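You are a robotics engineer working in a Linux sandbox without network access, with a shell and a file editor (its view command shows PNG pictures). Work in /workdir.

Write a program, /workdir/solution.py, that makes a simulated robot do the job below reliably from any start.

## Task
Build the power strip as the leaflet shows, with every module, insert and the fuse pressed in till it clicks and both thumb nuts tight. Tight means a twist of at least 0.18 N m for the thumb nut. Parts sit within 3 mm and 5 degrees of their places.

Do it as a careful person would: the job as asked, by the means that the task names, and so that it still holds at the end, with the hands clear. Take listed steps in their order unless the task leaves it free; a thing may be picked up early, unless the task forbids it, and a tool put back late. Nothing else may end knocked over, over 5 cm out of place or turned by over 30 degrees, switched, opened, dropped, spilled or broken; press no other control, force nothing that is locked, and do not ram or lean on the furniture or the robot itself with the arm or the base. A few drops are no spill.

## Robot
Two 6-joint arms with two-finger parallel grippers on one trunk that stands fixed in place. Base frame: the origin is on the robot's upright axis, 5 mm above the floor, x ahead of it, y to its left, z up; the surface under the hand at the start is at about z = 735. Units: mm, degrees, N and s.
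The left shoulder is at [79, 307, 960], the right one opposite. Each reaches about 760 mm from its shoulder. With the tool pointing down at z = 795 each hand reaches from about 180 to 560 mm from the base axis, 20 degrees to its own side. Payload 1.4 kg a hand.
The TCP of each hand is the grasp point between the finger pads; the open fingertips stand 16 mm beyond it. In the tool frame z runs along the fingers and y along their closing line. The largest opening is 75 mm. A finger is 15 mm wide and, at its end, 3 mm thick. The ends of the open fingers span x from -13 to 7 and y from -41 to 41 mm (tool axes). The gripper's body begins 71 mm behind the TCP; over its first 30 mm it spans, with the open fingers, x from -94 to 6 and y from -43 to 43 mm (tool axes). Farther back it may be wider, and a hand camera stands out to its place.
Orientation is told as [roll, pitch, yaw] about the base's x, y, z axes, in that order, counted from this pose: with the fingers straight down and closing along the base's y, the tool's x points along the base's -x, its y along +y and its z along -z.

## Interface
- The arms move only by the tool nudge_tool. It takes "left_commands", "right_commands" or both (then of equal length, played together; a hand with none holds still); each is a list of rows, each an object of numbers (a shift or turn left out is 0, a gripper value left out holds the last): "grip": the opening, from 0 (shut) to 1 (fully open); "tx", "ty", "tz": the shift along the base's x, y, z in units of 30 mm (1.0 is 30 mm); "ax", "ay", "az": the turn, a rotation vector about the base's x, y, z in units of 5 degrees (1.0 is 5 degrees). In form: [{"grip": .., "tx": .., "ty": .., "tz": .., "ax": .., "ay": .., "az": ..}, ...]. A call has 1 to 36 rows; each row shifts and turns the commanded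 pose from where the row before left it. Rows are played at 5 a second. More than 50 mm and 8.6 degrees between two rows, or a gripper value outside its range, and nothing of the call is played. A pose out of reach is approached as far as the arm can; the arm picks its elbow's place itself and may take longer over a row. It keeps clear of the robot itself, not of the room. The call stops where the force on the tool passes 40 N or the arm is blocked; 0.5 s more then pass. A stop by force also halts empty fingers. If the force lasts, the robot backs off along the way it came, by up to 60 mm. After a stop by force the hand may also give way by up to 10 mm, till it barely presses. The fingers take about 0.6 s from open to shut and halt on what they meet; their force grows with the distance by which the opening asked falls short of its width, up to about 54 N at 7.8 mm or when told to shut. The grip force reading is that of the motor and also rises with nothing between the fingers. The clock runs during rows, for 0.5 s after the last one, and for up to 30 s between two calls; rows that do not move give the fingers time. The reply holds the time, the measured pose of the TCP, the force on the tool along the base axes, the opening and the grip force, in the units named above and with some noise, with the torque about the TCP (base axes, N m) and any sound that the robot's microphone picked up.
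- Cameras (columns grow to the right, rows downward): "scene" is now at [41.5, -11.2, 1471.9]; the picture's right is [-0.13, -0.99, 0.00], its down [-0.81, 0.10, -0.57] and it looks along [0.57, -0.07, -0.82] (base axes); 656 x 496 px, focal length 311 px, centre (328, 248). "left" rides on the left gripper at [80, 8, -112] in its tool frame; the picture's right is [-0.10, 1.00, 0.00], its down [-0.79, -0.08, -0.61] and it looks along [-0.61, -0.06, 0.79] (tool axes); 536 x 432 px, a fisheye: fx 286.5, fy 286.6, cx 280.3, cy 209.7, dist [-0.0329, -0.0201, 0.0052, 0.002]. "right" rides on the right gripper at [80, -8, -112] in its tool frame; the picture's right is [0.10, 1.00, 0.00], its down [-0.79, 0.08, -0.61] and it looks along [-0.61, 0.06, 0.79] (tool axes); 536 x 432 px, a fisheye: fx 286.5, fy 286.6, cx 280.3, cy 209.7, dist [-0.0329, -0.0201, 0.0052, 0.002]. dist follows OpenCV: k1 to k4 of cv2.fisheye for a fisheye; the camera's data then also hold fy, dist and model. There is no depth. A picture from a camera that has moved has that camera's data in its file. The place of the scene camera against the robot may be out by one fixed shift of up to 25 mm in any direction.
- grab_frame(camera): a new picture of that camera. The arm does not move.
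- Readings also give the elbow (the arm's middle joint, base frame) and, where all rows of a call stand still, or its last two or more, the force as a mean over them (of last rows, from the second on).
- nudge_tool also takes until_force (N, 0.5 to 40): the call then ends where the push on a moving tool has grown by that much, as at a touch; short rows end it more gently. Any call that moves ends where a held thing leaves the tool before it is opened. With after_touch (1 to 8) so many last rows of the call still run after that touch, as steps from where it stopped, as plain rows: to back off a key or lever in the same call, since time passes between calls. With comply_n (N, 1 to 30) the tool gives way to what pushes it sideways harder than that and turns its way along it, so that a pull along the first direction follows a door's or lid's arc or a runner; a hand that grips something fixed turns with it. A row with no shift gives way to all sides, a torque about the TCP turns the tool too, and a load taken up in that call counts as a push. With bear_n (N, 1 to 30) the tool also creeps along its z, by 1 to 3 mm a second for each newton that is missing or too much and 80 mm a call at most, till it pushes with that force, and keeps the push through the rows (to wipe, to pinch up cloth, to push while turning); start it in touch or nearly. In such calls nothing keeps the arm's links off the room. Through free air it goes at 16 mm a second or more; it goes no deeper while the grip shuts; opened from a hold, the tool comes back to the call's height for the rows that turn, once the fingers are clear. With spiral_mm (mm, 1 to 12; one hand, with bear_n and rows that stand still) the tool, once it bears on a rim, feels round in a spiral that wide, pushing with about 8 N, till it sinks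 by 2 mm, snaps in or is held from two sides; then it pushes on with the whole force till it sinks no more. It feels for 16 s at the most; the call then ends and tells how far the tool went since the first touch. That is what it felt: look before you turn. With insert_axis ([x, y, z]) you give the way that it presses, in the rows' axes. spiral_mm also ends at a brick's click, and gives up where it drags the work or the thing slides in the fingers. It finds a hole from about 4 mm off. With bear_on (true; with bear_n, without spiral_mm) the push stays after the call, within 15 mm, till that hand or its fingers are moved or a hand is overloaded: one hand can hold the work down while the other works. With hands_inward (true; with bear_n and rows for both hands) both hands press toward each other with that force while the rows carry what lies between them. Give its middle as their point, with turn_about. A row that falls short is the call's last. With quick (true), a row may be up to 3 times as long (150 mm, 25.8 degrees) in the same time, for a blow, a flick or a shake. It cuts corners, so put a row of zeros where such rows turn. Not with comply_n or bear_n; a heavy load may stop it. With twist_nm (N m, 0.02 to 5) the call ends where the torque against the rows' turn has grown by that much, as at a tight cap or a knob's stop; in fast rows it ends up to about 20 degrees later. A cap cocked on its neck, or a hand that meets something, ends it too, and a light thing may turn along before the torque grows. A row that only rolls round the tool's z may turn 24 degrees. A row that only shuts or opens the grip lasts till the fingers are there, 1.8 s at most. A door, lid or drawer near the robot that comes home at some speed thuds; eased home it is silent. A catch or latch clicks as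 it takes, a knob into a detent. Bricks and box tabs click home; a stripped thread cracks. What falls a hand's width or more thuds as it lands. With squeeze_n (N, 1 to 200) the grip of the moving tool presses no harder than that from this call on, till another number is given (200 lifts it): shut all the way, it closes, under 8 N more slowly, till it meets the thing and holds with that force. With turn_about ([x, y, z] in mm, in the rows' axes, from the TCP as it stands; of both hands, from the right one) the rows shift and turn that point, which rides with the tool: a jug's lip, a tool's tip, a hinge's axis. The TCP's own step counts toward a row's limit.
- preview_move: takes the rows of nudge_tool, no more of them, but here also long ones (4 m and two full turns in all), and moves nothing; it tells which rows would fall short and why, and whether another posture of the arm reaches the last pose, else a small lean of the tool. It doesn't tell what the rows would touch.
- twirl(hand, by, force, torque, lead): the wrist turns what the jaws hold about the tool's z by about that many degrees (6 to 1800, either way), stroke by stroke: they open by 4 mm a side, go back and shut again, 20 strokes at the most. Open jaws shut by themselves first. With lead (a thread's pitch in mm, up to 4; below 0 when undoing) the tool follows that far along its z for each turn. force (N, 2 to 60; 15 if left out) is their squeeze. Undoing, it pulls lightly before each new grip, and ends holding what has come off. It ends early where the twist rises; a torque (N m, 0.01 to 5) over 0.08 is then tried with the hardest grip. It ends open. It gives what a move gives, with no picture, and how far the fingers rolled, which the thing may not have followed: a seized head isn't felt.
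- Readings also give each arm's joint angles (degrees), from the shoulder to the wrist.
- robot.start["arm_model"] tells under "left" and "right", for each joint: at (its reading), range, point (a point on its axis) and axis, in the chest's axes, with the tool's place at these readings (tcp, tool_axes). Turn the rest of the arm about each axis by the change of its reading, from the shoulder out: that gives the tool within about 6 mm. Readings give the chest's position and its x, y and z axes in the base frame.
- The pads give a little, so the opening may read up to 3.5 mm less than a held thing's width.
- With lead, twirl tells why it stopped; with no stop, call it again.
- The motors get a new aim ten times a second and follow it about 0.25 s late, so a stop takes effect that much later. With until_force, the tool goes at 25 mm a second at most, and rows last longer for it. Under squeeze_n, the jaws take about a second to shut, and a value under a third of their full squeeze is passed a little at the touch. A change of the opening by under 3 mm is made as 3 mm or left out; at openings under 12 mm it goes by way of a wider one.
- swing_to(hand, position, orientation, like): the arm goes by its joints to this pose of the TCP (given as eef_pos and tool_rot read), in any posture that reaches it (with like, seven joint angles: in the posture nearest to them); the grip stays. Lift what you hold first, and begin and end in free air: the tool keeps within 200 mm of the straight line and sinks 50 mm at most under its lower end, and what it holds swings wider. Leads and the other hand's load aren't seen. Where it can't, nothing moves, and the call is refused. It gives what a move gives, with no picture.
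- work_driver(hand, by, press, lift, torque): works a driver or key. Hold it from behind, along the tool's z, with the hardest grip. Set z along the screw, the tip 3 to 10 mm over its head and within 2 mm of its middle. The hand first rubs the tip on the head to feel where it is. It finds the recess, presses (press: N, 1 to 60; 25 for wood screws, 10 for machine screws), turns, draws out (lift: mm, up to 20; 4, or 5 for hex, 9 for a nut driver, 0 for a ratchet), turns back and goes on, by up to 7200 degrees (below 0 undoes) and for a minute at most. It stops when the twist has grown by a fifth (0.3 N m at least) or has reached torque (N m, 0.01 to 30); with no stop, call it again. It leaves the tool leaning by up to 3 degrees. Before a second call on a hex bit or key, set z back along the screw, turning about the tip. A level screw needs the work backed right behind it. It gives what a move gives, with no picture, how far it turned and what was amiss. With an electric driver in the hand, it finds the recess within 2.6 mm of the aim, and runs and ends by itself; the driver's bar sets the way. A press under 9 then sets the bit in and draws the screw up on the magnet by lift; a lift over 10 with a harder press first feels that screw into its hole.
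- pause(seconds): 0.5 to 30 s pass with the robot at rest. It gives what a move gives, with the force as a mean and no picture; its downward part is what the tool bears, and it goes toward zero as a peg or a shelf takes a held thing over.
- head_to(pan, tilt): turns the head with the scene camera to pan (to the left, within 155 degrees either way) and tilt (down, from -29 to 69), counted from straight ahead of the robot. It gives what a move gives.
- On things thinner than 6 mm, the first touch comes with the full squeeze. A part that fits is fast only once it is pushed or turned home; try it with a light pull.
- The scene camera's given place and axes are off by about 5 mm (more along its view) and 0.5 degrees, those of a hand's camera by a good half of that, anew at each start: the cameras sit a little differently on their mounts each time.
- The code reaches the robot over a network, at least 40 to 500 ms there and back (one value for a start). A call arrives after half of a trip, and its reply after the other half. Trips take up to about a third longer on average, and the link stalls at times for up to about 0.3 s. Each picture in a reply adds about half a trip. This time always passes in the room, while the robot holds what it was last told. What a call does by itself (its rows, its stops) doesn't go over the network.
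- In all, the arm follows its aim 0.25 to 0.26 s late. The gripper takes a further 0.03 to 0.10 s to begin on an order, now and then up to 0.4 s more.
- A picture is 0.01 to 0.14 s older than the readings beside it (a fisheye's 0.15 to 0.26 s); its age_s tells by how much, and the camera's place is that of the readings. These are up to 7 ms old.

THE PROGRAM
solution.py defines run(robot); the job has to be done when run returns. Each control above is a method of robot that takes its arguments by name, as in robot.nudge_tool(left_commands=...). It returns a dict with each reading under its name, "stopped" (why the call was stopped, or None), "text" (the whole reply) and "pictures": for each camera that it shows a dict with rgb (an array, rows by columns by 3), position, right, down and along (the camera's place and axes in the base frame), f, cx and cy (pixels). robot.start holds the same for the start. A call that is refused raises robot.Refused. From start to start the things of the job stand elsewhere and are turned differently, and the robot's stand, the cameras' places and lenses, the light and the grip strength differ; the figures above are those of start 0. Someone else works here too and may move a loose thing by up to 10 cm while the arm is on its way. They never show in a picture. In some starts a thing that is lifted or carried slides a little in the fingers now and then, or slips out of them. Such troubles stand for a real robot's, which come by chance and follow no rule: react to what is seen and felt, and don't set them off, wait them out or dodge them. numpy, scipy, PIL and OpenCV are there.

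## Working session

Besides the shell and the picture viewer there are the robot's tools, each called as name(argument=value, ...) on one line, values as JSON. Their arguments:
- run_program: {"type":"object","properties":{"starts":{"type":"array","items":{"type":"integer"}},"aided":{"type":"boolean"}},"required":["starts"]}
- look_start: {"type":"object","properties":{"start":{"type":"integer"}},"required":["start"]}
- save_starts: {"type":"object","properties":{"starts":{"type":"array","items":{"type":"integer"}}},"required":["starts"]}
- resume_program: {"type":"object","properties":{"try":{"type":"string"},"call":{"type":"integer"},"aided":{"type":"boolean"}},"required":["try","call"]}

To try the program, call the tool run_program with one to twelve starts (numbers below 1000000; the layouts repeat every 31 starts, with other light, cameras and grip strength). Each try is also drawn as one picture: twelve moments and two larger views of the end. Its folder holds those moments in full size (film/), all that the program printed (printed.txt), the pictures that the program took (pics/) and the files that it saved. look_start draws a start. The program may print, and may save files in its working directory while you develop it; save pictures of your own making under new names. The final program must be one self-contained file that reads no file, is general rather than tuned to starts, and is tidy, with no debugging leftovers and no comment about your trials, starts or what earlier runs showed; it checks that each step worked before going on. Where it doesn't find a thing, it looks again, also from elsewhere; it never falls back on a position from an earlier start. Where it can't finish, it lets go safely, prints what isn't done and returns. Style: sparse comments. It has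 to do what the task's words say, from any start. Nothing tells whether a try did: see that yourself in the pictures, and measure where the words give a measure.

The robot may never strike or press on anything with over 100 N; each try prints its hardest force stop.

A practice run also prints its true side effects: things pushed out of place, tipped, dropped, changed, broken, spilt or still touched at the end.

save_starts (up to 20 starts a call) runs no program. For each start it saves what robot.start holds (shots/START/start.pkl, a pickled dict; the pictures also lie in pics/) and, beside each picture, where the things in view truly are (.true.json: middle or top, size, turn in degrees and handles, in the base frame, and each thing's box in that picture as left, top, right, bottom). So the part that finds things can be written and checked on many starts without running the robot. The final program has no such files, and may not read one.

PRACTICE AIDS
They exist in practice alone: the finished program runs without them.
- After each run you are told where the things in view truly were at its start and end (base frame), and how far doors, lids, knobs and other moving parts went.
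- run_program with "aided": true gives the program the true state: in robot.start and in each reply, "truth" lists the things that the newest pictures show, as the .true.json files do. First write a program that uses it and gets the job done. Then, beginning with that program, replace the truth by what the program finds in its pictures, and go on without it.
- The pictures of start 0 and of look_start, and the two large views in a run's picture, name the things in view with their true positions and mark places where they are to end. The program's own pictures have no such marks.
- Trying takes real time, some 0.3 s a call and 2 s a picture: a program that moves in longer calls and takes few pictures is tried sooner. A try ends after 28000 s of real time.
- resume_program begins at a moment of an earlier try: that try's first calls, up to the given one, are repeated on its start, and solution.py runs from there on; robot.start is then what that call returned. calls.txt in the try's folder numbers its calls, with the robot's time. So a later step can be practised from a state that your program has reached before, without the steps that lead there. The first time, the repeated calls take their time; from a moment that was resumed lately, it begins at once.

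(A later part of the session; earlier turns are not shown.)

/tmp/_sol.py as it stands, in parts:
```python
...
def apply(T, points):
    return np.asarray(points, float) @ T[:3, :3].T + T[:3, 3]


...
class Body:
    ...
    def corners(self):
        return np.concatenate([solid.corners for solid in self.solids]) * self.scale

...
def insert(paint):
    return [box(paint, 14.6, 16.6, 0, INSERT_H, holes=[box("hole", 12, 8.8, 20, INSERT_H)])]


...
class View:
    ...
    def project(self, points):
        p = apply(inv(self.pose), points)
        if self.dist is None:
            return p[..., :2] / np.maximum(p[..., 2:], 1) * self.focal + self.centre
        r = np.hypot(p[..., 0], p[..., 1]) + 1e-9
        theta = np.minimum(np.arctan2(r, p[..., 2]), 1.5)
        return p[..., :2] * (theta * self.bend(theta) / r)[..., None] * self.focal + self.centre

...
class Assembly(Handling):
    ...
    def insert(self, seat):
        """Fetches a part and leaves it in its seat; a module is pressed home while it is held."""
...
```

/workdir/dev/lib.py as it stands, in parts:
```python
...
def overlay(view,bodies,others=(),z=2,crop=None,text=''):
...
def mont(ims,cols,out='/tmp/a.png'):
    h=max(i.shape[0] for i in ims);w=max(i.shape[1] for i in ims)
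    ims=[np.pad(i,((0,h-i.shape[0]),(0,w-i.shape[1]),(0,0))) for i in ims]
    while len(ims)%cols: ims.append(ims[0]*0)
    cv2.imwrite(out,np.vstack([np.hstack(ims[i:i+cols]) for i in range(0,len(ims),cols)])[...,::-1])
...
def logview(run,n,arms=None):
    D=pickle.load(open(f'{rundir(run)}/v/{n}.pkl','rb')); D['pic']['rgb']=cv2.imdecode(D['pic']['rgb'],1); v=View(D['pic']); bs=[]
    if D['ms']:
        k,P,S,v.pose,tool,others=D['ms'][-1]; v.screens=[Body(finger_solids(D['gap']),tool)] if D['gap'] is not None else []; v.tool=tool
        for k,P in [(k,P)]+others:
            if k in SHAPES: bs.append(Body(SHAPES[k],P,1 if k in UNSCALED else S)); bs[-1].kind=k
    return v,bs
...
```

View /tmp/a1.png

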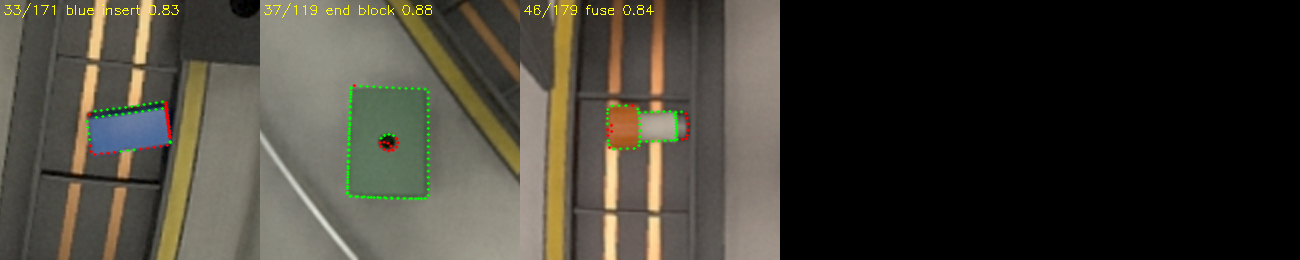

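```bash
cd /workdir && cat src/d_vision.py src/c_parts.py
```

```text
# ---------------------------------------------------------------- vision

OPPONENT = np.array([[0.33, 0.34, 0.33], [0.6, -0.6, 0.0], [0.3, 0.3, -0.6]], np.float32)


def sample(image, uv):
    flat = np.nan_to_num(uv.reshape(-1, 2), nan=-9).astype(np.float32)
    padded = np.resize(flat, (len(flat) // 1024 + 1, 1024, 2))
    out = cv2.remap(image, padded, None, cv2.INTER_LINEAR, borderMode=cv2.BORDER_REPLICATE)
    return out.reshape((-1,) + image.shape[2:])[:len(flat)].reshape(uv.shape[:-1] + image.shape[2:])


class View:
    """A picture with its lens, the camera's pose and the bodies known to stand in the way."""

    def __init__(self, picture, arm=None):
        self.rgb = np.asarray(picture["rgb"], np.float32)
        self.focal = np.array([picture["f"], picture.get("fy", picture["f"])])
        self.centre = np.array([picture["cx"], picture["cy"]]) - 0.5
        self.dist = picture.get("dist")
        self.arm, self.screens = arm, []
        self.pose = self.given = self.given_pose(picture)
        self.tones = cv2.GaussianBlur(self.rgb @ OPPONENT.T, (0, 0), 0.7)

    @staticmethod
    def given_pose(picture):
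        pose = shift(picture["position"])
        pose[:3, :3] = Rotation.from_matrix(np.c_[picture["right"], picture["down"], picture["along"]]).as_matrix()
        return pose

    @property
    def eye(self):
        return self.pose[:3, 3]

    def bend(self, theta):
        return 1 + np.polyval(np.r_[self.dist[::-1], 0], theta * theta)

    def project(self, points):
        p = apply(inv(self.pose), points)
        if self.dist is None:
            return p[..., :2] / np.maximum(p[..., 2:], 1) * self.focal + self.centre
        r = np.hypot(p[..., 0], p[..., 1]) + 1e-9
        theta = np.minimum(np.arctan2(r, p[..., 2]), 1.5)
        return p[..., :2] * (theta * self.bend(theta) / r)[..., None] * self.focal + self.centre

    def rays(self, uv):
        p = (np.asarray(uv, float) - self.centre) / self.focal
        r = norm(p, axis=-1, keepdims=True) + 1e-9
        theta = np.arctan(r)
        for _ in range(0 if self.dist is None else 6):
            theta = r / self.bend(theta)
        return np.concatenate([p / r * np.sin(theta), np.cos(theta)], -1) @ self.pose[:3, :3].T

    def on_plane(self, uv, z):
        rays = self.rays(uv)
        return self.eye + rays * (z - self.eye[2]) / np.minimum(rays[..., 2:], -1e-3)

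    def shows(self, uv, border=5):
        inside = ((uv > border) & (uv < np.array(self.rgb.shape[1::-1]) - 1 - border)).all(-1)
        if self.dist is not None:
            inside &= norm((uv - self.centre) / self.focal, axis=-1) < 0.99 - border / self.focal[0]
        return inside


class Outline:
    """The edges of a body that a view should show, with the step of colour expected across each."""

    def __init__(self, view, body, others=(), pitch=3.0):
        lo, hi = body.bounds()
        nearest = np.clip(apply(inv(body.pose), view.eye), lo, hi)
        distance = norm(apply(body.pose, nearest) - view.eye) + 15
        spacing = pitch * distance / view.focal[0]
        points, tangents = body.edges(view.eye, spacing)
        uv, across = self.lay(view, body.pose, points, tangents)
        apart = norm(view.project(apply(body.pose, points + spacing * tangents)) - uv, axis=1) / pitch
        keep = view.shows(uv) & (np.diff(np.cumsum(np.minimum(1.3 * apart, 1)) // 1, prepend=0) > 0)
        points, tangents, uv, across = points[keep], tangents[keep], uv[keep], across[keep]
        reach = norm(apply(body.pose, points) - view.eye, axis=1)
        steps = np.array([0, -0.4, 0.4, -2.0, 2.0, -5.0, 5.0])
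        rays = view.rays(uv + steps[:, None, None] * across).reshape(-1, 3)
        depth, normal, paint, owner = (a.reshape((7, len(uv)) + a.shape[1:])
                                       for a in cast([body, *others, *view.screens], view.eye, rays))
        depth = np.minimum(depth, 1e4)
        tone = PAINT_RGB[paint] * (0.8 + 0.2 * normal[..., 2:]) @ OPPONENT.T

        def differ(i, j):
            return (paint[i] != paint[j]) | ((normal[i] * normal[j]).sum(1) < 0.7)

        step, wide = tone[2] - tone[1], tone[4] - tone[3]
        strong = np.minimum(norm(wide, axis=1), norm(step, axis=1)) > 0.165 * (tone[1] + tone[2])[:, 0]
        shaded = (paint[1] == paint[2]) & (paint[1] != METAL) & (np.abs(normal[1, :, 2] - normal[2, :, 2]) > 0.7)
        shaded &= reach > 210    # nearer things lie in the hand's shadow
        cliff = np.abs(depth[1] - depth[2]) > 0.08 * reach
        keep = (depth[0] > reach - 0.6) & (differ(1, 2) | cliff) & ~((paint == FINGER) & (owner > 0)).any(0)
        keep &= norm(tone[3] - tone[1], axis=1) + norm(tone[4] - tone[2], axis=1) < 0.7 * norm(step, axis=1) + 8
        keep &= strong | ~(differ(1, 3) | differ(2, 4))
        self.points, self.tangents = points[keep], tangents[keep]
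        self.expected = (unit(step) * (strong | shaded)[:, None])[keep]
        self.faintest = np.where(strong, 2.0, 1.0)[keep]
        self.weight = np.where(strong, 1.0, 0.45)[keep]
        if body.solids is SHAPES["cover"]:      # its long rails don't tell where it ends
            self.weight *= np.where(np.abs(self.tangents[:, 0]) < 0.99, 2.5, 0.8)
        self.slack = np.hypot(0.8, 0.45 * view.focal[0] / reach)[keep]

    @staticmethod
    def lay(view, pose, points, tangents):
        uv = view.project(apply(pose, points))
        along = unit(view.project(apply(pose, points + 0.2 * tangents)) - uv)
        return uv, along[..., ::-1] * [1, -1]

    def profile(self, view, uv, across, steps):
        """Edge strength (about 1 is the faintest that counts) at so many pixels beside each point."""
        spots = uv[:, None] + steps[:, None] * across[:, None]
        along, d = across[:, None, ::-1] * [1.2, -1.2], 0.7 * across[:, None]
        before, after = (sum(sample(view.tones, spots + k * along + s * d) for k in (-1, 0, 1)) / 3 for s in (-1, 1))
        strength = norm(after - before, axis=-1)
        agreement = ((after - before) * self.expected[:, None]).sum(-1)
        known = self.expected.any(1)[:, None]
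        strength = np.where(known, np.clip(2 * agreement, 0, strength), strength)
        level = (after + before)[..., 0].mean(1, keepdims=True) / 2
        return strength / ((1.2 + 0.008 * level) * self.faintest[:, None])

    def match(self, view, pose, radius):
        """For each point: its place and normal in the picture, how far off the edge is, and how clear."""
        uv, across = self.lay(view, pose, self.points, self.tangents)
        steps = np.arange(-radius - 0.5, radius + 0.51, 0.5)
        s = self.profile(view, uv, across, steps)
        a, b, c = s[:, :-2], s[:, 1:-1], s[:, 2:]
        merit = np.where((b >= a) & (b > c), b / (b + 3), 0) * np.exp(-0.6 * (steps[1:-1] / radius) ** 2)
        i, j = np.arange(len(uv)), merit.argmax(1)
        a, b, c = a[i, j], b[i, j], c[i, j]
        gap = steps[j + 1] + 0.25 * (a - c) / np.minimum(a - 2 * b + c, -1e-6)
        clear = np.where(merit[i, j] > 0, np.clip(b - 0.6, 0, 1.2) / 1.2, 0)
        return uv, across, np.where(clear > 0, gap, 0), clear


@dataclass
class Fit:
    pose: np.ndarray
    expected: float = 0.0       # how many edge points should show
    count: float = 0.0          # how many were found
    info: np.ndarray = None     # inverse covariance of a step of the pose, from the picture alone
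    good: bool = False
    colour: float = 0.0

    @property
    def share(self):
        return self.count / max(self.expected, 12)

    @property
    def merit(self):
        return self.count - 0.7 * (self.expected - self.count)


def stiffness(sigmas, axes=None):
    """Inverse covariance of a step, from deviations along and about the given axes."""
    B = np.kron(np.eye(2), np.eye(3) if axes is None else axes[:3, :3])
    return B @ np.diag(1 / np.square(np.asarray(sigmas, float))) @ B.T


def refine(view, body, prior, others=(), radii=(5, 3, 2), anchor=None):
    """Moves a body until its edges lie on those of the picture; the prior ties it to the anchor pose."""
    pose, anchor = body.pose, body.pose if anchor is None else anchor
    fit = Fit(pose)
    for radius in radii:
        outline = Outline(view, body.at(pose), others)
        if len(outline.points) < 6:
            return Fit(pose)
        trust = min(1.0, 30 / outline.weight.sum())
        for _ in range(2):
            uv, across, gap, clear = outline.match(view, pose, radius)
            goal = uv + across * gap[:, None]
            for tolerance in (0.5 * radius, 0.3 * radius, 0.2 * radius):
                world = apply(pose, outline.points)
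                here = view.project(world)
                miss = ((goal - here) * across).sum(1)
                pull = np.stack([((view.project(world + 0.1 * e) - here) * across).sum(1) * 10 for e in np.eye(3)], 1)
                J = np.c_[pull, np.radians(np.cross(world - pose[:3, 3], pull))]
                w = trust * outline.weight * clear / (1 + (miss / tolerance) ** 2) ** 2
                info = J.T @ (J * w[:, None])
                pose = moved(pose, np.linalg.solve(info + prior, J.T @ (w * miss) + prior @ offset(pose, anchor)))
        fit = Fit(pose, outline.weight.sum(), outline.weight @ (clear * (np.abs(miss) < outline.slack)), info)
    return fit


def sweep(view, body, span, others=(), heights=(0,), turns=(0,), grain=2.2):
    """Slides a body over a square of places, in steps of so many pixels; gives the best pose and its score."""
    outline = Outline(view, body, others, pitch=4.0)
    if len(outline.points) < 8:
        return body.pose, 0.0
    pick = np.linspace(0, len(outline.points) - 1, min(len(outline.points), 120)).astype(int)
    expected, weight, known = outline.expected[pick], outline.weight[pick], outline.expected[pick].any(1)
    middle = np.median(apply(body.pose, outline.points[pick]), axis=0)
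    step = max(grain * norm(middle - view.eye) / view.focal[0], span / 14)
    line = np.arange(-int(span / step), int(span / step) + 1) * step
    shifts = np.array([(x, y, z) for x in line for y in line for z in heights], np.float32)
    reach = 0.8 * step * view.focal[0] / norm(middle - view.eye)
    best = body.pose, 0.0
    for a in turns:
        pose = moved(body.pose, np.array([0, 0, 0, 0, 0, a]), middle)
        _, across = outline.lay(view, pose, outline.points[pick], outline.tangents[pick])
        uv = view.project(apply(pose, outline.points[pick]) + shifts[:, None])
        before, after = sample(view.tones, uv - reach * across), sample(view.tones, uv + reach * across)
        strength = norm(after - before, axis=-1)
        strength = np.where(known, np.clip(2 * ((after - before) * expected).sum(-1), 0, strength), strength)
        strength /= (3 + 0.012 * (after + before)[..., 0]) * outline.faintest[pick] ** 1.6
        score = (strength ** 2 / (1 + strength ** 2) * view.shows(uv, 3)) @ weight / weight.sum()
        if score.max() > best[1]:
            best = shift(shifts[score.argmax()]) @ pose, score.max()
    return best


def locate(view, body, spread, others):
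    """The best fit of a body whose pose is known with this covariance."""
    outline = Outline(view, body, others)
    if outline.weight.sum() < 8:
        return Fit(body.pose)
    middle = np.median(apply(body.pose, outline.points), axis=0)
    lever = carried(np.eye(6), body.pose[:3, 3], middle)
    doubt = np.sqrt(np.diag(lever @ spread @ lever.T))
    pixels = doubt[:3].max() * view.focal[0] / norm(middle - view.eye)

    def from_(start, radii):
        return refine(view, body.at(start), np.linalg.inv(spread), others, radii, body.pose)

    fits = [from_(body.pose, (5, 3, 2) if pixels > 1.2 else (3, 2))]
    if pixels > 2.5 and fits[0].share < 0.9:
        heights, turns = (np.array([0, -1.5, 1.5])[:1 + 2 * (d > small)] * d for d, small in ((doubt[2], 4), (doubt[5], 1)))
        fits.append(from_(sweep(view, body, 3 * doubt[:3].max(), others, heights, turns)[0], (7, 5, 3, 2)))
        for hop in np.random.default_rng(0).multivariate_normal(np.zeros(6), spread, 2 + 4 * (pixels > 6)):
            best = max(fits, key=lambda fit: fit.merit)
            fits.append(from_(moved(best.pose, hop * min(3 / pixels, 0.7)), (7, 4, 3, 2)))
    return max(fits, key=lambda fit: fit.merit)


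# ---------------------------------------------------------------- the kit, at nominal size
# Each part has its origin under its middle. On the strip x runs from the fuse to the data module,
# and the yellow stripe lies towards -y.

FLOOR, WALL_TOP, STUD_TOP, STUD_X, BAY = 6.0, 19.4, 55.6, 162.0, 48.0
MODULE_H, BLOCK_H, INSERT_H, NUT_H, COVER_H = 36.0, 30.0, 29.0, 15.0, 20.7
PLATE, PLATE_LENGTH, POCKET_X = 4.0, 35.5, 11.15


def module(paint, *holes):
    return [box(paint, 47, 45, 11, MODULE_H, holes=holes), box(paint, 44.8, 44.9, 0, 11)]


def mains(paint):
    return module(paint, rod(paint, 38.7, 20, MODULE_H)) + [rod("hole", 4.9, 20, 20.1, x=x) for x in (-9.6, 9.6)]


def insert(paint):
    return [box(paint, 14.6, 16.6, 0, INSERT_H, holes=[box("hole", 12, 8.8, 20, INSERT_H)])]


def drawing(x, y, slant):
    corners = [(x + u, y + v + slant * u, z) for z in (0.1, 0) for u, v in ((-59, -12), (59, -12), (59, 12), (-59, 12))]
    return wedge("dark", corners, [(0, 1), (1, 2), (2, 3), (3, 0)])


SHAPES = {
    "channel": [box("black", 368, 75.7, 2.1, FLOOR), box("stripe", 352.7, 7.2, FLOOR, FLOOR + 0.1, y=-32.4)]
    + [box("black", 1.9, 46.4, FLOOR, 14.1, x=k * BAY) for k in range(-3, 4)]
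    + [solid for s in (-1, 1) for solid in (
        box("black", 360, 2.45, FLOOR, WALL_TOP, y=24.4 * s), box("copper", 287, 4.25, FLOOR, FLOOR + 0.1, y=9 * s),
        rod("metal", 5, FLOOR, 41, x=STUD_X * s), rod("metal", 6, 41, STUD_TOP, x=STUD_X * s))],
    "cover": [solid for s in (-1, 1) for solid in (
        box("metal", 360, 2.2, 0, COVER_H, y=24.9 * s),
        box("metal", PLATE_LENGTH, 47.6, COVER_H - PLATE, COVER_H, x=162.25 * s,
            holes=[rod("hole", 6.9, COVER_H - PLATE, COVER_H, x=STUD_X * s)]))],
    "fuse module": module("dark", rod("hole", 12.6, 16, MODULE_H)),
    "white module": mains("white"),
    "red module": mains("red"),
    "charger": module("grey") + [box("slot", 12.6, 4.8, MODULE_H, MODULE_H + 0.1, y=y) for y in (-9.1, 9.1)],
    "data module": module("beige", *(box("beige", 15.4, 17.4, 20, MODULE_H, x=POCKET_X * s) for s in (-1, 1)))
    + [box("label", 38.6, 7, MODULE_H, MODULE_H + 0.2, y=-16.1)],
    "end block": [box("green", 30, 45, 0, BLOCK_H, holes=[rod("hole", 6.8, 0, BLOCK_H)])],
    "blue insert": insert("blue"),
    "yellow insert": insert("yellow"),
    "fuse": [rod("orange", 17.5, 20.3, 31.4), rod("cream", 12, 5.1, 20.3), rod("metal", 11.4, 0.4, 5.1)],
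    "nut": [rod("dark", 24.9, 5, NUT_H, holes=[rod("dark", 6, 5, NUT_H)]), rod("dark", 13, 0, 5)],
    "leaflet": [box("metal", 420, 300, -4, 0, y=159), drawing(135.5, 71.5, 0), drawing(0, 78, -0.25),
                drawing(-134, 197, -0.25), rod("dark", 22, 0, 0.1, x=-121, y=133)],
}
UNSCALED, ROUND = ("fingers", "leaflet"), ("fuse", "nut")
MODULES = ("fuse module", "white module", "red module", "white module", "charger", "data module")
LEAFLET_LEAN = 60
YAWS = turn(2, np.arange(0, 360, 15))


def extent(kind):
    return np.ptp(Body(SHAPES[kind], None).corners(), axis=0)


def twins(kind):
    """The turns that leave a part as it is."""
    return turn(2, np.arange(0, 360, 15 if kind in ROUND else 360 if kind in ("data module", "channel") else 180))


def rests(kind, scale):
    """The ways in which a part can lie with its middle over the origin: upright, on its sides, upside down."""
    if kind in ("channel", "cover"):
        return [np.eye(4)]
    sides = [turn(1, 81 if kind == "fuse" else 90)] + ([] if kind in ROUND else [turn(0, 90), turn(1, -90), turn(0, -90)])
    tilts = [np.eye(4), *sides, turn(1, 180)][:3 if kind == "end block" else None]
    corners = Body(SHAPES[kind], None, scale).corners()
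    poses = [tilt @ shift(0, 0, -extent(kind)[2] * scale / 2) for tilt in tilts]
    return [raised(pose, -apply(pose, corners)[:, 2].min()) for pose in poses]


def resting(kind, scale, pose, level):
    """The nearest pose in which a part lies on a level surface."""
    poses = [pose]
    if kind == "end block":     # it is the same either way up
        poses = [*pose @ twins(kind), *pose @ shift(0, 0, BLOCK_H * scale) @ turn(1, 180) @ twins(kind)]
    pose, rest = max(itertools.product(poses, rests(kind, scale)), key=lambda pair: round(pair[0][2, :3] @ pair[1][2, :3], 3))
    stand = pose @ inv(rest)
    return shift(*stand[:2, 3], level) @ turn(2, bearing(stand[:3, 0])) @ rest


def lookalikes(kind, scale, pose, overturned=False):
    """A part's pose, then the others that it is easily mistaken for."""
    size, middle = extent(kind), shift(0, 0, extent(kind)[2] * scale / 2)
    if kind == "cover":
        return pose @ shift(np.outer([0, -1, 1], [PLATE_LENGTH * scale, 0, 0]))
    flips = turn(1, (0, 90 if kind == "end block" else 180))[:1 + (overturned or pose[2, 2] < 0.9)]
    spins = turn(2, np.arange(0, 360 / len(twins(kind)), 90 if np.ptp(size[:2]) < 3 else 180))
    return pose @ middle @ (flips[:, None] @ spins).reshape(-1, 4, 4) @ inv(middle)


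def middle_of(kind, scale, pose):
    return apply(pose, extent(kind)[2] * scale / 2 * UP)


def tumbles(kind, scale):
    """The ways in which a part can lie askew over the origin, a module with its face up."""
    leans = [np.eye(4)] + [yaw @ turn(1, lean) @ yaw.T for lean in (18, 36) for yaw in YAWS[::72 // lean]]
    poses = []
    for rest in rests(kind, scale)[:1 if kind in MODULES else None:1 + (kind == "nut")]:
        middle = shift(middle_of(kind, scale, rest))
        yaws = YAWS[:len(YAWS) // (len(twins(kind)) if abs(rest[2, 2]) > 0.9 else 1 if kind in ROUND else 2)]
        poses += [middle @ lean @ yaws @ inv(middle) @ rest for lean in leans]
    return np.concatenate(poses)


def finger_solids(gap):
    """The gripper as its own camera sees it, in the tool frame."""
    tip = [(7, 0, 16), (7, 2.5, 16), (-5, 0, 16), (-5, 2.5, 16), (7, 0.3, -9), (7, 7, -9), (-26, 0.3, -9), (-26, 7, -9)]
    root = tip[4:] + [(7, 27, -51), (7, 27, -71), (7, 3, -71), (-60, 1, -49), (-94, 1, -62), (-94, 27, -62), (-94, 1, -71)]
    solids = [wedge("finger", list(itertools.product((-94, 8), (-45, 45), (-200, -63))))]
    for s in (-1, 1):
        for corners, lines in ((tip, [(0, 1), (0, 2), (1, 5), (2, 6)]), (root, [])):
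            solids.append(wedge("finger", [(x, s * (gap / 2 + y), z) for x, y, z in corners], lines))
    return solids
```

```bash
cd /workdir && export OMP_NUM_THREADS=1 && cat > dev/oc.py <<'E'
# oc.py RUN_S z size call[r] ... : crop around the last measured part
import sys; sys.path.insert(0,'/workdir/dev')
from lib import *
ims=[]; z=float(sys.argv[2]); c=int(sys.argv[3])
for n in sys.argv[4:]:
    r=sys.argv[1]
    if '/' in n: r,n=n.split('/')
    v,bs=logview(r,int(n.rstrip('r'))); m=v.project(apply(bs[0].pose,bs[0].corners())).mean(0); h,w=v.rgb.shape[:2]
    x0=int(np.clip(m[0]-c/2,0,w-c));y0=int(np.clip(m[1]-c/2,0,h-c))
    ims.append(overlay(v,[] if n[-1]=='r' else bs[:1],bs[1:],z=z,crop=(x0,y0,x0+c,y0+c),text=r+'/'+n))
mont(ims,max(1,min(len(ims),1650//ims[0].shape[1])))
E
python3 dev/oc.py 66_198 2 200 98 98r 100 100r 66_203/136 66_203/136r 66_203/144 66_203/144r 66_205/100 66_205/100r 66_205/113 66_205/113r
```

```text
(no output)
```

View /tmp/a.png

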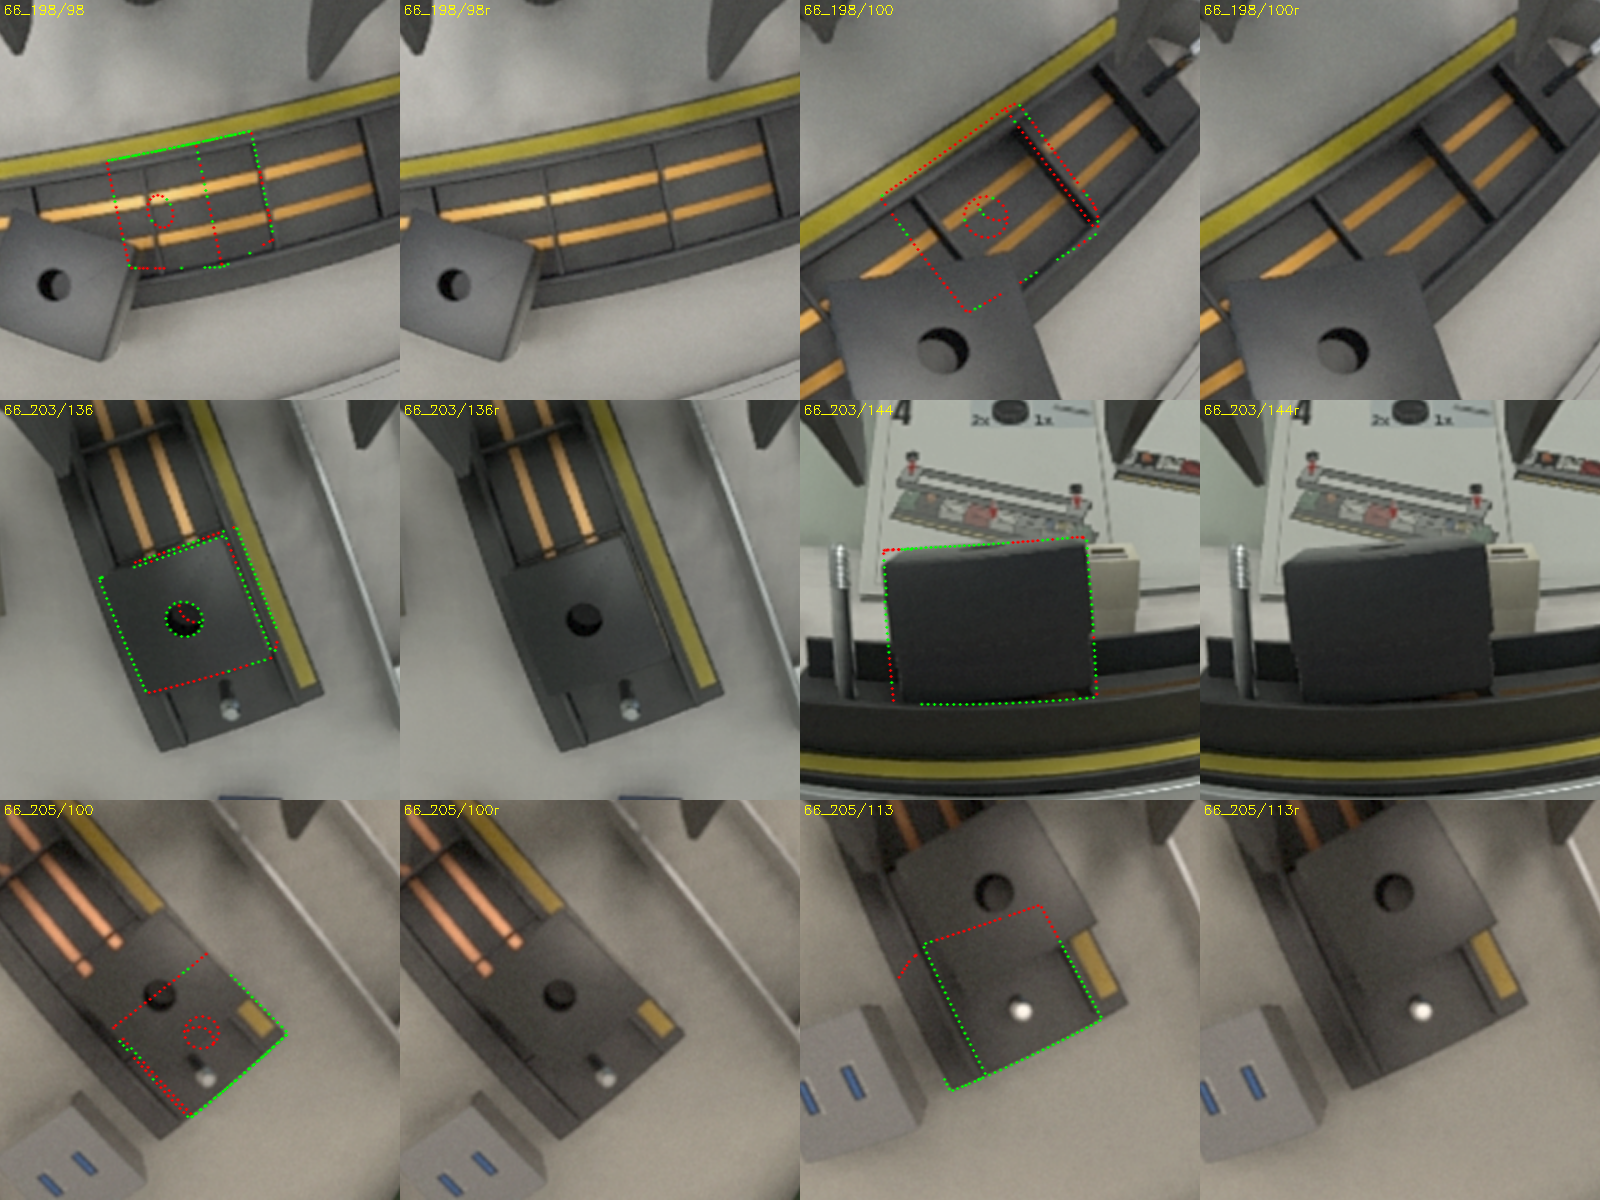

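```bash
cd /workdir && export OMP_NUM_THREADS=1 && python3 dev/lg.py 066_200 630 710 | cut -c1-260 | tail -16;  python3 dev/lg.py 066_207 700 800 | cut -c1-260 | tail -16; cat src/h_plan.py
```

```text
 @631 cha .88 407 [3.9 1.4 -.3] s1[.1 -.8 -.3] gap 23.7 [-1.3 -.7 0]
TROUBLE 637 the right arm stopped short: stopped in row 24: INJECTED left the tool 637 recover 644 seek nut @648 nut .48 25 BAD @648 nut .48 25 BAD
TROUBLE 648 the nut isn't where it should be 648 recover 655 seek nut @659 nut .50 24 BAD @659 nut .50 24 BAD
TROUBLE 659 the nut isn't where it should be 659 recover 666 seek nut @670 nut .41 20 BAD @670 nut .41 20 BAD
TROUBLE 670 the nut isn't where it should be 670 recover 677 seek nut @681 nut .50 23 BAD @681 nut .50 23 BAD
TROUBLE 681 the nut isn't where it should be 681 recover 688 seek nut @692 nut .47 24 BAD @692 nut .47 24 BAD
TROUBLE 692 the nut isn't where it should be 692 recover 699 seek nut @703 nut .47 23 BAD @703 nut .47 23 BAD
TROUBLE 703 the nut isn't where it should be FAILED nut
== 703 failed 1753s END 703 1753s undone [nut]
 gap 23.3 [1.7 -.8 .5]
TROUBLE 703 the left arm stopped short: stopped in row 16: INJECTED left the tool 703 recover 710 seek nut 715 fingertips (0) inf left 0 715 fingertips (0) 7.5 left 56
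TROUBLE 718 the nut isn't where it should be 718 recover 725 seek nut 730 fingertips (0) inf left 0 730 fingertips (0) 7.5 right 56
TROUBLE 735 the nut isn't where it should be 735 recover 742 seek nut 747 fingertips (0) inf left 0 747 fingertips (0) 7.5 right 56 @752 cha .69 684 [.4 0 -.3]
TROUBLE 752 the nut isn't where it should be 752 recover 759 seek nut 764 fingertips (0) inf left 0 764 fingertips (0) 7.5 left 56
TROUBLE 767 the nut isn't where it should be 767 recover 774 seek nut 779 fingertips (0) inf left 0 779 fingertips (0) 7.6 right 56
TROUBLE 784 the nut isn't where it should be 784 recover 791 seek nut 796 fingertips (0) inf left 0 796 fingertips (0) 7.7 left 56 @799 cha .74 696
TROUBLE 799 the nut isn't where it should be FAILED nut
== 799 failed 2033s END 799 2033s undone [nut]
# ---------------------------------------------------------------- planning of grasps and regrasps

HOVER = 45.0        # height from which a hand looks and comes straight down
SPARE = 16.0        # by how much the open fingers are wider than what they take
PEEP = 30.0         # the least opening through which a hand's camera looks
BITE = 4.5          # how far the fingertips reach past the point that they hold
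MOST_FORCE = 28.0
GRIP_HEIGHT = {"end block": 22, "blue insert": 21, "yellow insert": 21, "fuse": 26.5, "nut": 9.5, "cover": 10}


def grasps(kind, scale):
    """Tool poses in the part's frame, with the width between the fingers and a cost for holding it badly."""
    size, height = extent(kind) * scale, GRIP_HEIGHT.get(kind, 28.3) * scale
    pads, tips = [(0, 16 - BITE, 0), (3.5, 12.5, 0.6), (-2.5, 12.5, 0.6)], [(5, 14, 1.5), (-4, 14, 1.5)]
    if size[1] > 30:
        pads, tips = pads[:1], [(0, 22, 1.5), (7, 24, 3), (-6, 24, 3)]
    ways = [(shift(0, 0, height), size[1], 0, pads), (shift(0, 0, size[2] / 2) @ turn(0, 90), size[2], 2, pads + tips)]
    if kind == "cover":
        ways = [(shift(x, 0, height), size[1], 0, [*pads, (0, 15, 1)]) for x in np.linspace(-1, 1, 5) * (STUD_X * scale - 76)]
    elif kind not in ROUND:
        ways.append((shift(0, 0, height) @ turn(2, 90), size[0], 0.5, pads))
        ways += [(shift(0, 0, height - 4) @ turn(2, 90 * i), size[1 - i], 0.5, tips) for i in (0, 1)]
    found = [(frame @ turn(2, flip) @ turn(1, tilt) @ DOWN @ shift(-x, 0, -z), width, cost + extra)
             for frame, width, cost, spots in ways for x, z, extra in spots for flip in (0, 180) for tilt in range(-180, 180, 6)]
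    holds, widths, costs = (np.array(column) for column in zip(*found))
    blind = (kind == "cover") & (holds[:, 0, 3] * holds[:, 1, 1] > -55)     # the camera has neither end near it
    return holds, widths, costs + 6 * blind


def hand_points():
    """Points on the hand's skin for shut fingers; for each, which way it moves as they open."""
    points = []
    for z in (16, 13, 9, 5, 0, -5, -11, -18, -26, -34, -42, -50, -63):
        back, thick = np.interp(z, (-50, -33, 16), (-94, -54, -6)), np.interp(z, (-50, -9, 16), (30, 7, 2.5))
        for side in (-1, 1):
            points += [(x, side * (thick + SPARE / 2), z, side) for x in np.linspace(back, 7, 3 + int((7 - back) / 25))]
            points += [(x, side * y, z, side) for x in (back, 7) for y in (0, thick / 2 + SPARE / 4)]
    points += [(x, y, -63, 0) for x in (-94, -60, -26, 7) for y in (-40, -13, 13, 40)]
    points += [(x, y, z, 0) for x, z in ((86, -106), (99, -120), (86, -134), (45, -118)) for y in (-20, 20)]
    points += [(-44 + r * np.cos(a), r * np.sin(a), z, 0) for r, z in ((45, -90), (32, -125), (50, -166), (45, -210))
               for a in np.arange(8) * np.pi / 4]
    return np.array(points)


HAND = hand_points()


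def skin(tools, widths):
    points = HAND[:, :3] @ tools[:, :3, :3].transpose(0, 2, 1) + tools[:, None, :3, 3]
    return points + (np.reshape(widths, (-1, 1)) / 2 * HAND[:, 3])[..., None] * tools[:, None, :3, 1]


def off_trunk(points):
    """How far a set of points keeps off the beam and the arms' bases."""
    x, y, z = np.moveaxis(points, -1, 0)
    beam, base = norm(np.maximum([x - 150, np.abs(y) - 408], 0), axis=0), np.hypot(x - 60, np.abs(y) - 300) - 63
    return np.minimum(np.maximum(beam, z - 895), np.maximum(base, z - 1050)).min(-1)


class Relief:
    """The heights of all that stands on the table, swollen by several margins."""
    CORNER, CELLS, CELL, MARGINS = np.array([-100, -900]), (550, 900), 2.0, (1, 4, 8, 14)
    BARE, VOID, CLUTTER = -99, -20, 48

    def __init__(self, table, ground, lumps):
        """The ground holds heights on the grid. Each lump is a set of points whose hull reaches down to the table."""
        warp = np.c_[np.eye(2) * CELL, (GRID[0, 0, :2] - self.CORNER)[::-1]] / self.CELL
        ground = cv2.warpAffine(ground, warp, self.CELLS[::-1], flags=cv2.INTER_NEAREST, borderValue=self.VOID)
        self.table, heights = table, np.zeros(self.CELLS, np.float32)
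        beam = np.array([(x, y, 890) for x in (-100, 146) for y in (-405, 405)])
        bases = [shoulder(side) + 60 * turn(2, np.arange(0, 360, 30))[:, :3, 0] + 90 * UP for side in (-1, 1)]
        for lump in sorted([beam, *bases, *lumps], key=lambda points: points[:, 2].max()):
            hull = cv2.convexHull(((lump[:, :2] - self.CORNER) / self.CELL * 16)[:, ::-1].astype(np.int32))
            cv2.fillConvexPoly(heights, hull, float(lump[:, 2].max()), shift=4)
        heights = np.maximum(heights, ground + np.float32(table))
        discs = [cv2.getStructuringElement(cv2.MORPH_ELLIPSE, (int(m / self.CELL) * 2 + 1,) * 2) for m in self.MARGINS]
        self.maps = np.stack([cv2.dilate(heights, disc) + m for disc, m in zip(discs, self.MARGINS)], -1)
        self.room = cv2.distanceTransform((heights < table + self.BARE + 1).astype(np.uint8), cv2.DIST_L2, 5) * self.CELL

    def cell(self, points):
        index = np.clip(np.round((points[..., :2] - self.CORNER) / self.CELL).astype(int), 0, np.array(self.CELLS) - 1)
        return index[..., 0], index[..., 1]

    def clearance(self, tools, points):
        """How high a set of points that rides with the tool stays over everything, at each tool pose."""
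        points = points @ tools[:, :3, :3].transpose(0, 2, 1) + tools[:, None, :3, 3]
        return (points[..., 2] - np.maximum(self.maps[self.cell(points)][..., -1], self.table + 30)).min(1)

    def crowding(self, tools, widths):
        """A cost for how near the hand comes to things at each tool pose; infinite where it would touch."""
        points = skin(tools, widths)
        broken, tip = (points[..., 2:] < self.maps[self.cell(points)]).sum(-1), HAND[:, 2] > -30
        over = points[..., 2] - self.table
        cost = np.array([0, 0.05, 0.3, 1.2, np.inf])[broken[:, tip].max(1)]
        cost += np.array([0, 0.7, 3, np.inf, np.inf])[broken[:, ~tip].max(1)]
        return cost + pinch(over[:, tip].min(1), 1.2, 3) / 3 + pinch(over[:, ~tip].min(1), 5, 15)


def alike(tools, tool):
    """Which of some tool poses are turned much as another."""
    return np.einsum("...ab,ab->...", tools[..., :3, :3], tool[:3, :3]) > 2.97


def pinch(room, least, ample):
    """A cost that grows as some room shrinks from ample to the least that will do."""
    return np.where(room < least, np.inf, 3 * np.clip((ample - room) / (ample - least), 0, 1) ** 2)


def swung(channel, stud, pull):
    """The channel's pose when the stud at this x has been pulled so far towards the robot, about the other stud."""
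    spin = np.degrees(pull / 2 / stud) * -np.sign(channel[0, 1])
    return channel @ shift(-stud, 0, 0) @ turn(2, spin) @ shift(stud, 0, 0)


@dataclass
class Move:
    arm: Arm
    grasp: np.ndarray    # the tool's pose in the part's frame
    width: float
    skew: float
    target: np.ndarray   # where the part goes
    final: bool
    cost: float


class Planner:
    def __init__(self, belief, arms, relief):
        self.belief, self.arms, self.relief = belief, arms, relief

    def effort(self, arm, tools, widths, force=0.0):
        """A cost for working at each tool pose, coming from above and pressing down; infinite where it can't be."""
        q, above = (inverse(arm.side, raised(tools, height)) for height in (0, HOVER))
        lean = np.degrees(np.arccos(np.clip(-tools[:, 2, 2], -1, 1)))
        cost = (lean / 45) ** 2 + (q[:, 4] / 70) ** 2 + (q[:, 5] / 200) ** 2 + pinch(q[:, 2], 0, 70)
        cost += pinch(room_of(q), 1, 12) / 2 + pinch(room_of(above), -1, 4) / 3
        widths = np.broadcast_to(widths, len(cost))
        for i in np.array_split(np.flatnonzero(cost < np.inf), 1 + len(cost) // 2000):
            cost[i] += self.relief.crowding(tools[i], widths[i])
            i = i[cost[i] < np.inf]
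            read = self.belief.readings(arm, q[i], rounds=2)
            cost[i] += pinch(room_of(read), 2.5, 12) / 2 + pinch(room_of(read + above[i] - q[i]), -2, 4) / 3
            cost[i] += pinch(off_trunk(skin(frames(arm.side, read)[-1], np.maximum(widths[i], PEEP - SPARE))) - arm.berth, 0, 12)
            if force:   # fitting a part wants a steep view and an arm that isn't stretched
                cost[i] += pinch(room_of(read + strain(arm.side, q[i], 12 * UP, -force * UP)), -1, 4)
                cost[i] += pinch(-tools[i, 2, :3] @ unit([-0.56, 0, 1]), -0.1, 0.95) * 1.5 + pinch(read[:, 2], 24, 55)
                cost[i] *= 1.4
        return cost

    def chart(self, poses, holds, widths, force=0.0):
        """The effort for each pose of a part, each arm and each grasp."""
        costs = np.full((len(poses), len(self.arms), len(holds)), np.inf, np.float32)
        ups = np.array(poses)[:, 2, :3]
        slopes = np.abs(ups @ holds[:, :3, 1].T)
        i, j = np.nonzero((slopes < 0.6) & (ups @ holds[:, :3, 2].T < -0.42))
        for k, arm in enumerate(self.arms):
            costs[i, k, j] = self.effort(arm, np.array(poses)[i] @ holds[j], widths[j], force)
        return costs + 3 * pinch(-slopes, -0.6, -0.1)[:, None].astype(np.float32)

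    def first_move(self, part, goals, force, banned):
        """The first of the moves that best take a part to a goal, by way of free spots if need be.

        Each goal is a pose with a cost."""
        kind, scale, pose = part.kind, self.belief.scale, self.belief.pose(part)
        holds, widths, flaws = grasps(kind, scale)
        targets = np.concatenate([goal @ twins(kind) for goal, _ in goals])
        to_go, finals = np.repeat([cost for _, cost in goals], len(twins(kind))), len(targets)
        places, toll = self.chart(targets, holds, widths, force), flaws + 5
        if places.min() == np.inf:
            raise Trouble(f"no hand can bring the {kind} to its place")

        def best(skew=0):
            """With a skew the fingers close askew, which only does for moving the part as it lies."""
            askew = moved(pose, np.r_[0, 0, 0, skew * UP], middle_of(kind, scale, pose))
            spins = inv(pose) @ askew @ twins(kind)[:None if kind in ROUND else 1]
            picks = self.chart(pose @ spins, holds, widths + abs(skew) / 3)
            for arm, tool in banned:
                picks[:, self.arms.index(arm)] += 8 * alike(pose @ spins[:, None] @ holds, tool)
            barred = (np.arange(len(targets)) < finals) | (targets[:, 2, 2] - pose[2, 2] > 0.5)
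            onward = places + np.where(barred & bool(skew), np.inf, to_go)[:, None, None]
            total = picks + toll + onward.min(0) + abs(skew) / 2
            spin, arm, hold = np.unravel_index(total.argmin(), total.shape)
            target = onward[:, arm, hold].argmin()
            return Move(self.arms[arm], spins[spin] @ holds[hold], widths[hold] + abs(skew) / 3, abs(skew),
                        targets[target] @ inv(spins[spin]), target < finals, total.min())

        moves = [best()]
        if moves[0].cost > 11:
            lean = angle(pose[2, :3], UP)
            ways = [rest for rest in rests(kind, scale)
                    if lean > 135 or min(angle(rest[2, :3], up) for up in (UP, pose[2, :3])) < 45]
            stages, risk = self.stages(kind, ways)
            staged = self.chart(stages, holds, widths)
            targets, places, to_go = np.r_[targets, stages], np.r_[places, staged], np.r_[to_go, np.full(len(stages), np.inf)]
            for _ in range(4):
                left = (staged + toll + (places + to_go[:, None, None]).min(0)).min((1, 2)).reshape(-1, len(YAWS))
                free = (kind in ROUND) & (np.abs(stages[::len(YAWS), 2, 2:3]) > 0.9)
                to_go[finals:] = np.where(free, left.min(1, keepdims=True), left).ravel() + risk
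            moves = [best(skew) for skew in (0, -12, 12, -24, 24)[:1 if kind == "cover" else None]]
        return min(moves, key=lambda move: move.cost)

    def best_pull(self, channel):
        """Which stud to pull towards the robot, and how far, so that the bays come into easy reach where there is room."""
        scale, pulls = self.belief.scale, np.r_[0, 20:91:10]
        holds, widths, flaws = grasps("charger", scale)
        bays = shift(np.outer(np.linspace(-STUD_X, STUD_X, 8), [scale, 0, 0]) + FLOOR * UP)
        sides = np.array([(x * scale, y * scale, 0) for x in range(-184, 185, 4) for y in (-38, 38)])
        options = []
        for stud in (-STUD_X * scale, STUD_X * scale):
            poses = [swung(channel, stud, pull) for pull in pulls]
            efforts = [self.chart(pose @ bays, holds[flaws == 0], widths[flaws == 0], MOST_FORCE).min((1, 2)) for pose in poses]
            room = np.array([self.relief.room[self.relief.cell(apply(pose, sides))] for pose in poses])
            crowding = np.minimum(pinch(np.minimum.accumulate(room), 5, 28), 15)
            costs = np.clip(efforts, 1.5, 50).sum(1) + 2 * (crowding - crowding[0]).max(1) + pulls / 50 + 4 * (pulls > 0)
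            options.append((costs.min(), stud, pulls[costs.argmin()]))
        return min(options)[1:]

    def stages(self, kind, ways):
        """Poses in which a part can be left at some well spread free spots, and a cost for each."""
        places = np.array(list(itertools.product(range(200, 640, 10), range(-450, 450, 10))), float)
        merit = 3 * np.minimum(self.relief.room[self.relief.cell(places)], 60) - 0.1 * norm(places - [380, 0], axis=1)
        spots, apart = [], np.full(len(places), 150.0)
        for _ in range(12):
            spots.append(places[(merit + apart).argmax()])
            apart = np.minimum(apart, norm(places - spots[-1], axis=1))
        stages = np.concatenate([shift(*spot, self.belief.table) @ YAWS @ rest for rest in ways for spot in spots])
        length, width, height = extent(kind) * self.belief.scale
        spine = np.array([(x, 0, height / 2, 1) for x in np.linspace(-1, 1, 9) * (length - width) / 2])
        room = self.relief.room[self.relief.cell(spine @ stages.transpose(0, 2, 1))].min(1) - np.hypot(width, height) / 2
        return stages, pinch(room, 6, 45) + (kind == "fuse") * stages[:, 2, 2] * 4
```

```bash
cd /workdir && export OMP_NUM_THREADS=1 && V=1 python3 dev/lg.py 066_200 637 660 | cut -c1-260; V=1 python3 dev/lg.py 066_207 703 736 | cut -c1-260; python3 dev/oc.py 66_200 1.5 260 646 646r 648 648r 66_207/713 66_207/713r 66_207/715 66_207/715r; python3 dev/lg.py 066_201 300 610 | cut -c1-330 | tail -32
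```

```text
TROUBLE 637 the right arm stopped short: stopped in row 24: INJECTED left the tool 637 recover @644 cha .87 256 [-.2 -1.9 1.4] 644 seek nut @646 cha .92 436 [.6 -.8 .2] @646 nut .85 22 @648 cha .83 770 @648 nut .48 25 BAD @648 nut .48 25 BAD
TROUBLE 648 the nut isn't where it should be 648 recover @655 cha .86 253 655 seek nut @657 cha .84 592 [.4 .2 -.1] @657 nut 1.00 30 @659 cha .86 749 @659 nut .50 24 BAD @659 nut .50 24 BAD
TROUBLE 659 the nut isn't where it should be 659 recover

TROUBLE 703 the left arm stopped short: stopped in row 16: INJECTED left the tool 703 recover @710 cha .86 313 710 seek nut @713 cha .94 740 @713 nut .95 32 @715 cha .79 960 @715 nut .92 27 715 fingertips (0) inf left 0 715 fingertips (0) 7.5 left 56 @718 cha 
TROUBLE 718 the nut isn't where it should be 718 recover @725 cha .87 316 725 seek nut @728 cha .84 962 @728 nut .96 26 @730 cha .76 918 @730 nut .92 28 730 fingertips (0) inf left 0 730 fingertips (0) 7.5 right 56 @735 cha .75 696 [.2 .5 -.1]
TROUBLE 735 the nut isn't where it should be 735 recover
 F13[2.2 0 4.2] *snap* F16[.6 .6 -.3] 305 admit (0) 0 [-2.9 6 2.4] 0
== 305 white 1141s
305 take red right at [404 -372 737] w 45.8 lean 30 -> 30 [486 64.4 743] final 8 @310 red .94 193 [.2 1.4 3] s1[-.9 .4 -.4] gap 44.6 [-.7 -.1 0]
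TROUBLE 316 the right arm stopped short: stopped in row 2: INJECTED left the tool 316 recover 323 seek red @327 red .61 110 BAD
327 take red right at [413 -344 759] w 47.8 lean -30 -> 60 [350 300 737] stage 18.8 @330 red .93 79 [1.1 -3.2 -.8] s1[-.8 0 -1] gap 47.2 [.4 -1.3 -.1] s2[-.9 -1.8 -3.3]
344 take red left at [350 303 737] w 45.7 lean 6 -> 6 [486 64.5 743] final 5.5 s1[-.4 .4 .2] gap 44.6 [-.9 -.2 -.1] s2[-.1 -.4 .1] 359L[-.8 -.4 11.1] F10[-2.8 -.2 4.3] F13[-2.7 .3 2.9] *snap* F16[-2.4 .1 -.7] 366 admit (0) 0 [-3.3 4.6 2.5] 0
== 366 red 1249s
366 take white right at [581 52 737] w 45.7 lean 42 -> 42 [481 16.9 743] final 10.5 @370 whi .30 27 BAD @370 whi .30 27 BAD
TROUBLE 370 the white isn't where it should be 370 recover 377 seek white 402 fingertips (0) .6 left 16 402 fingertips (0) .4 left 8 s1[.4 .3 -.4] 411 seek white 437 fingertips (0) .7 left 16 437 fingertips (0) .4 left 8 s1[-.5 -.3 -.4] 446 seek white @448 cha .88 702 [2.7 -.3 .4]
472 take white left at [488 116 743] w 49.7 lean 25.4 -> 24 [350 300 736] stage 22.8 s1[-.4 .7 -.3] 483 lift (5) STUCK
TROUBLE 483 the white is stuck in the channel 483 recover @492 whi .17 21 BAD 492 gauge (0) inf @494 whi .20 26 BAD 494 gauge (0) inf @496 whi .23 51 BAD 496 gauge (0) inf
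TROUBLE 496 the white doesn't sit in its place 496 recover
503 take white left at [481 17.4 755] w 45.7 lean 12 -> 12 [481 17.2 742] final 6.3 @505 whi .53 111 BAD @505 whi .53 111 BAD
TROUBLE 505 the white isn't where it should be 505 recover 512 seek white 538 fingertips (0) .7 left 16 538 fingertips (0) .4 left 8 s1[-1.2 -1.4 -.3] 547 seek white
573 take white left at [493 114 743] w 49.7 lean 18 -> 18 [349 300 736] stage 22.4 s1[-.4 .1 .3] 584 lift (5) STUCK
TROUBLE 584 the white is stuck in the channel 584 recover @593 whi .18 24 BAD 593 gauge (0) inf @595 whi .18 23 BAD 595 gauge (0) inf @597 whi .17 31 BAD 597 gauge (0) inf
TROUBLE 597 the white doesn't sit in its place 597 recover
604 take white right at [481 17.4 745] w 45.7 lean 18 -> 18 [480 17.5 742] final 6.7 @607 whi .61 88 BAD @607 whi .61 88 BAD
TROUBLE 607 the white isn't where it should be FAILED white
== 607 failed 2550s END 607 2550s undone [white charger data end block end block fuse blue insert yellow insert cover nut nut]
```

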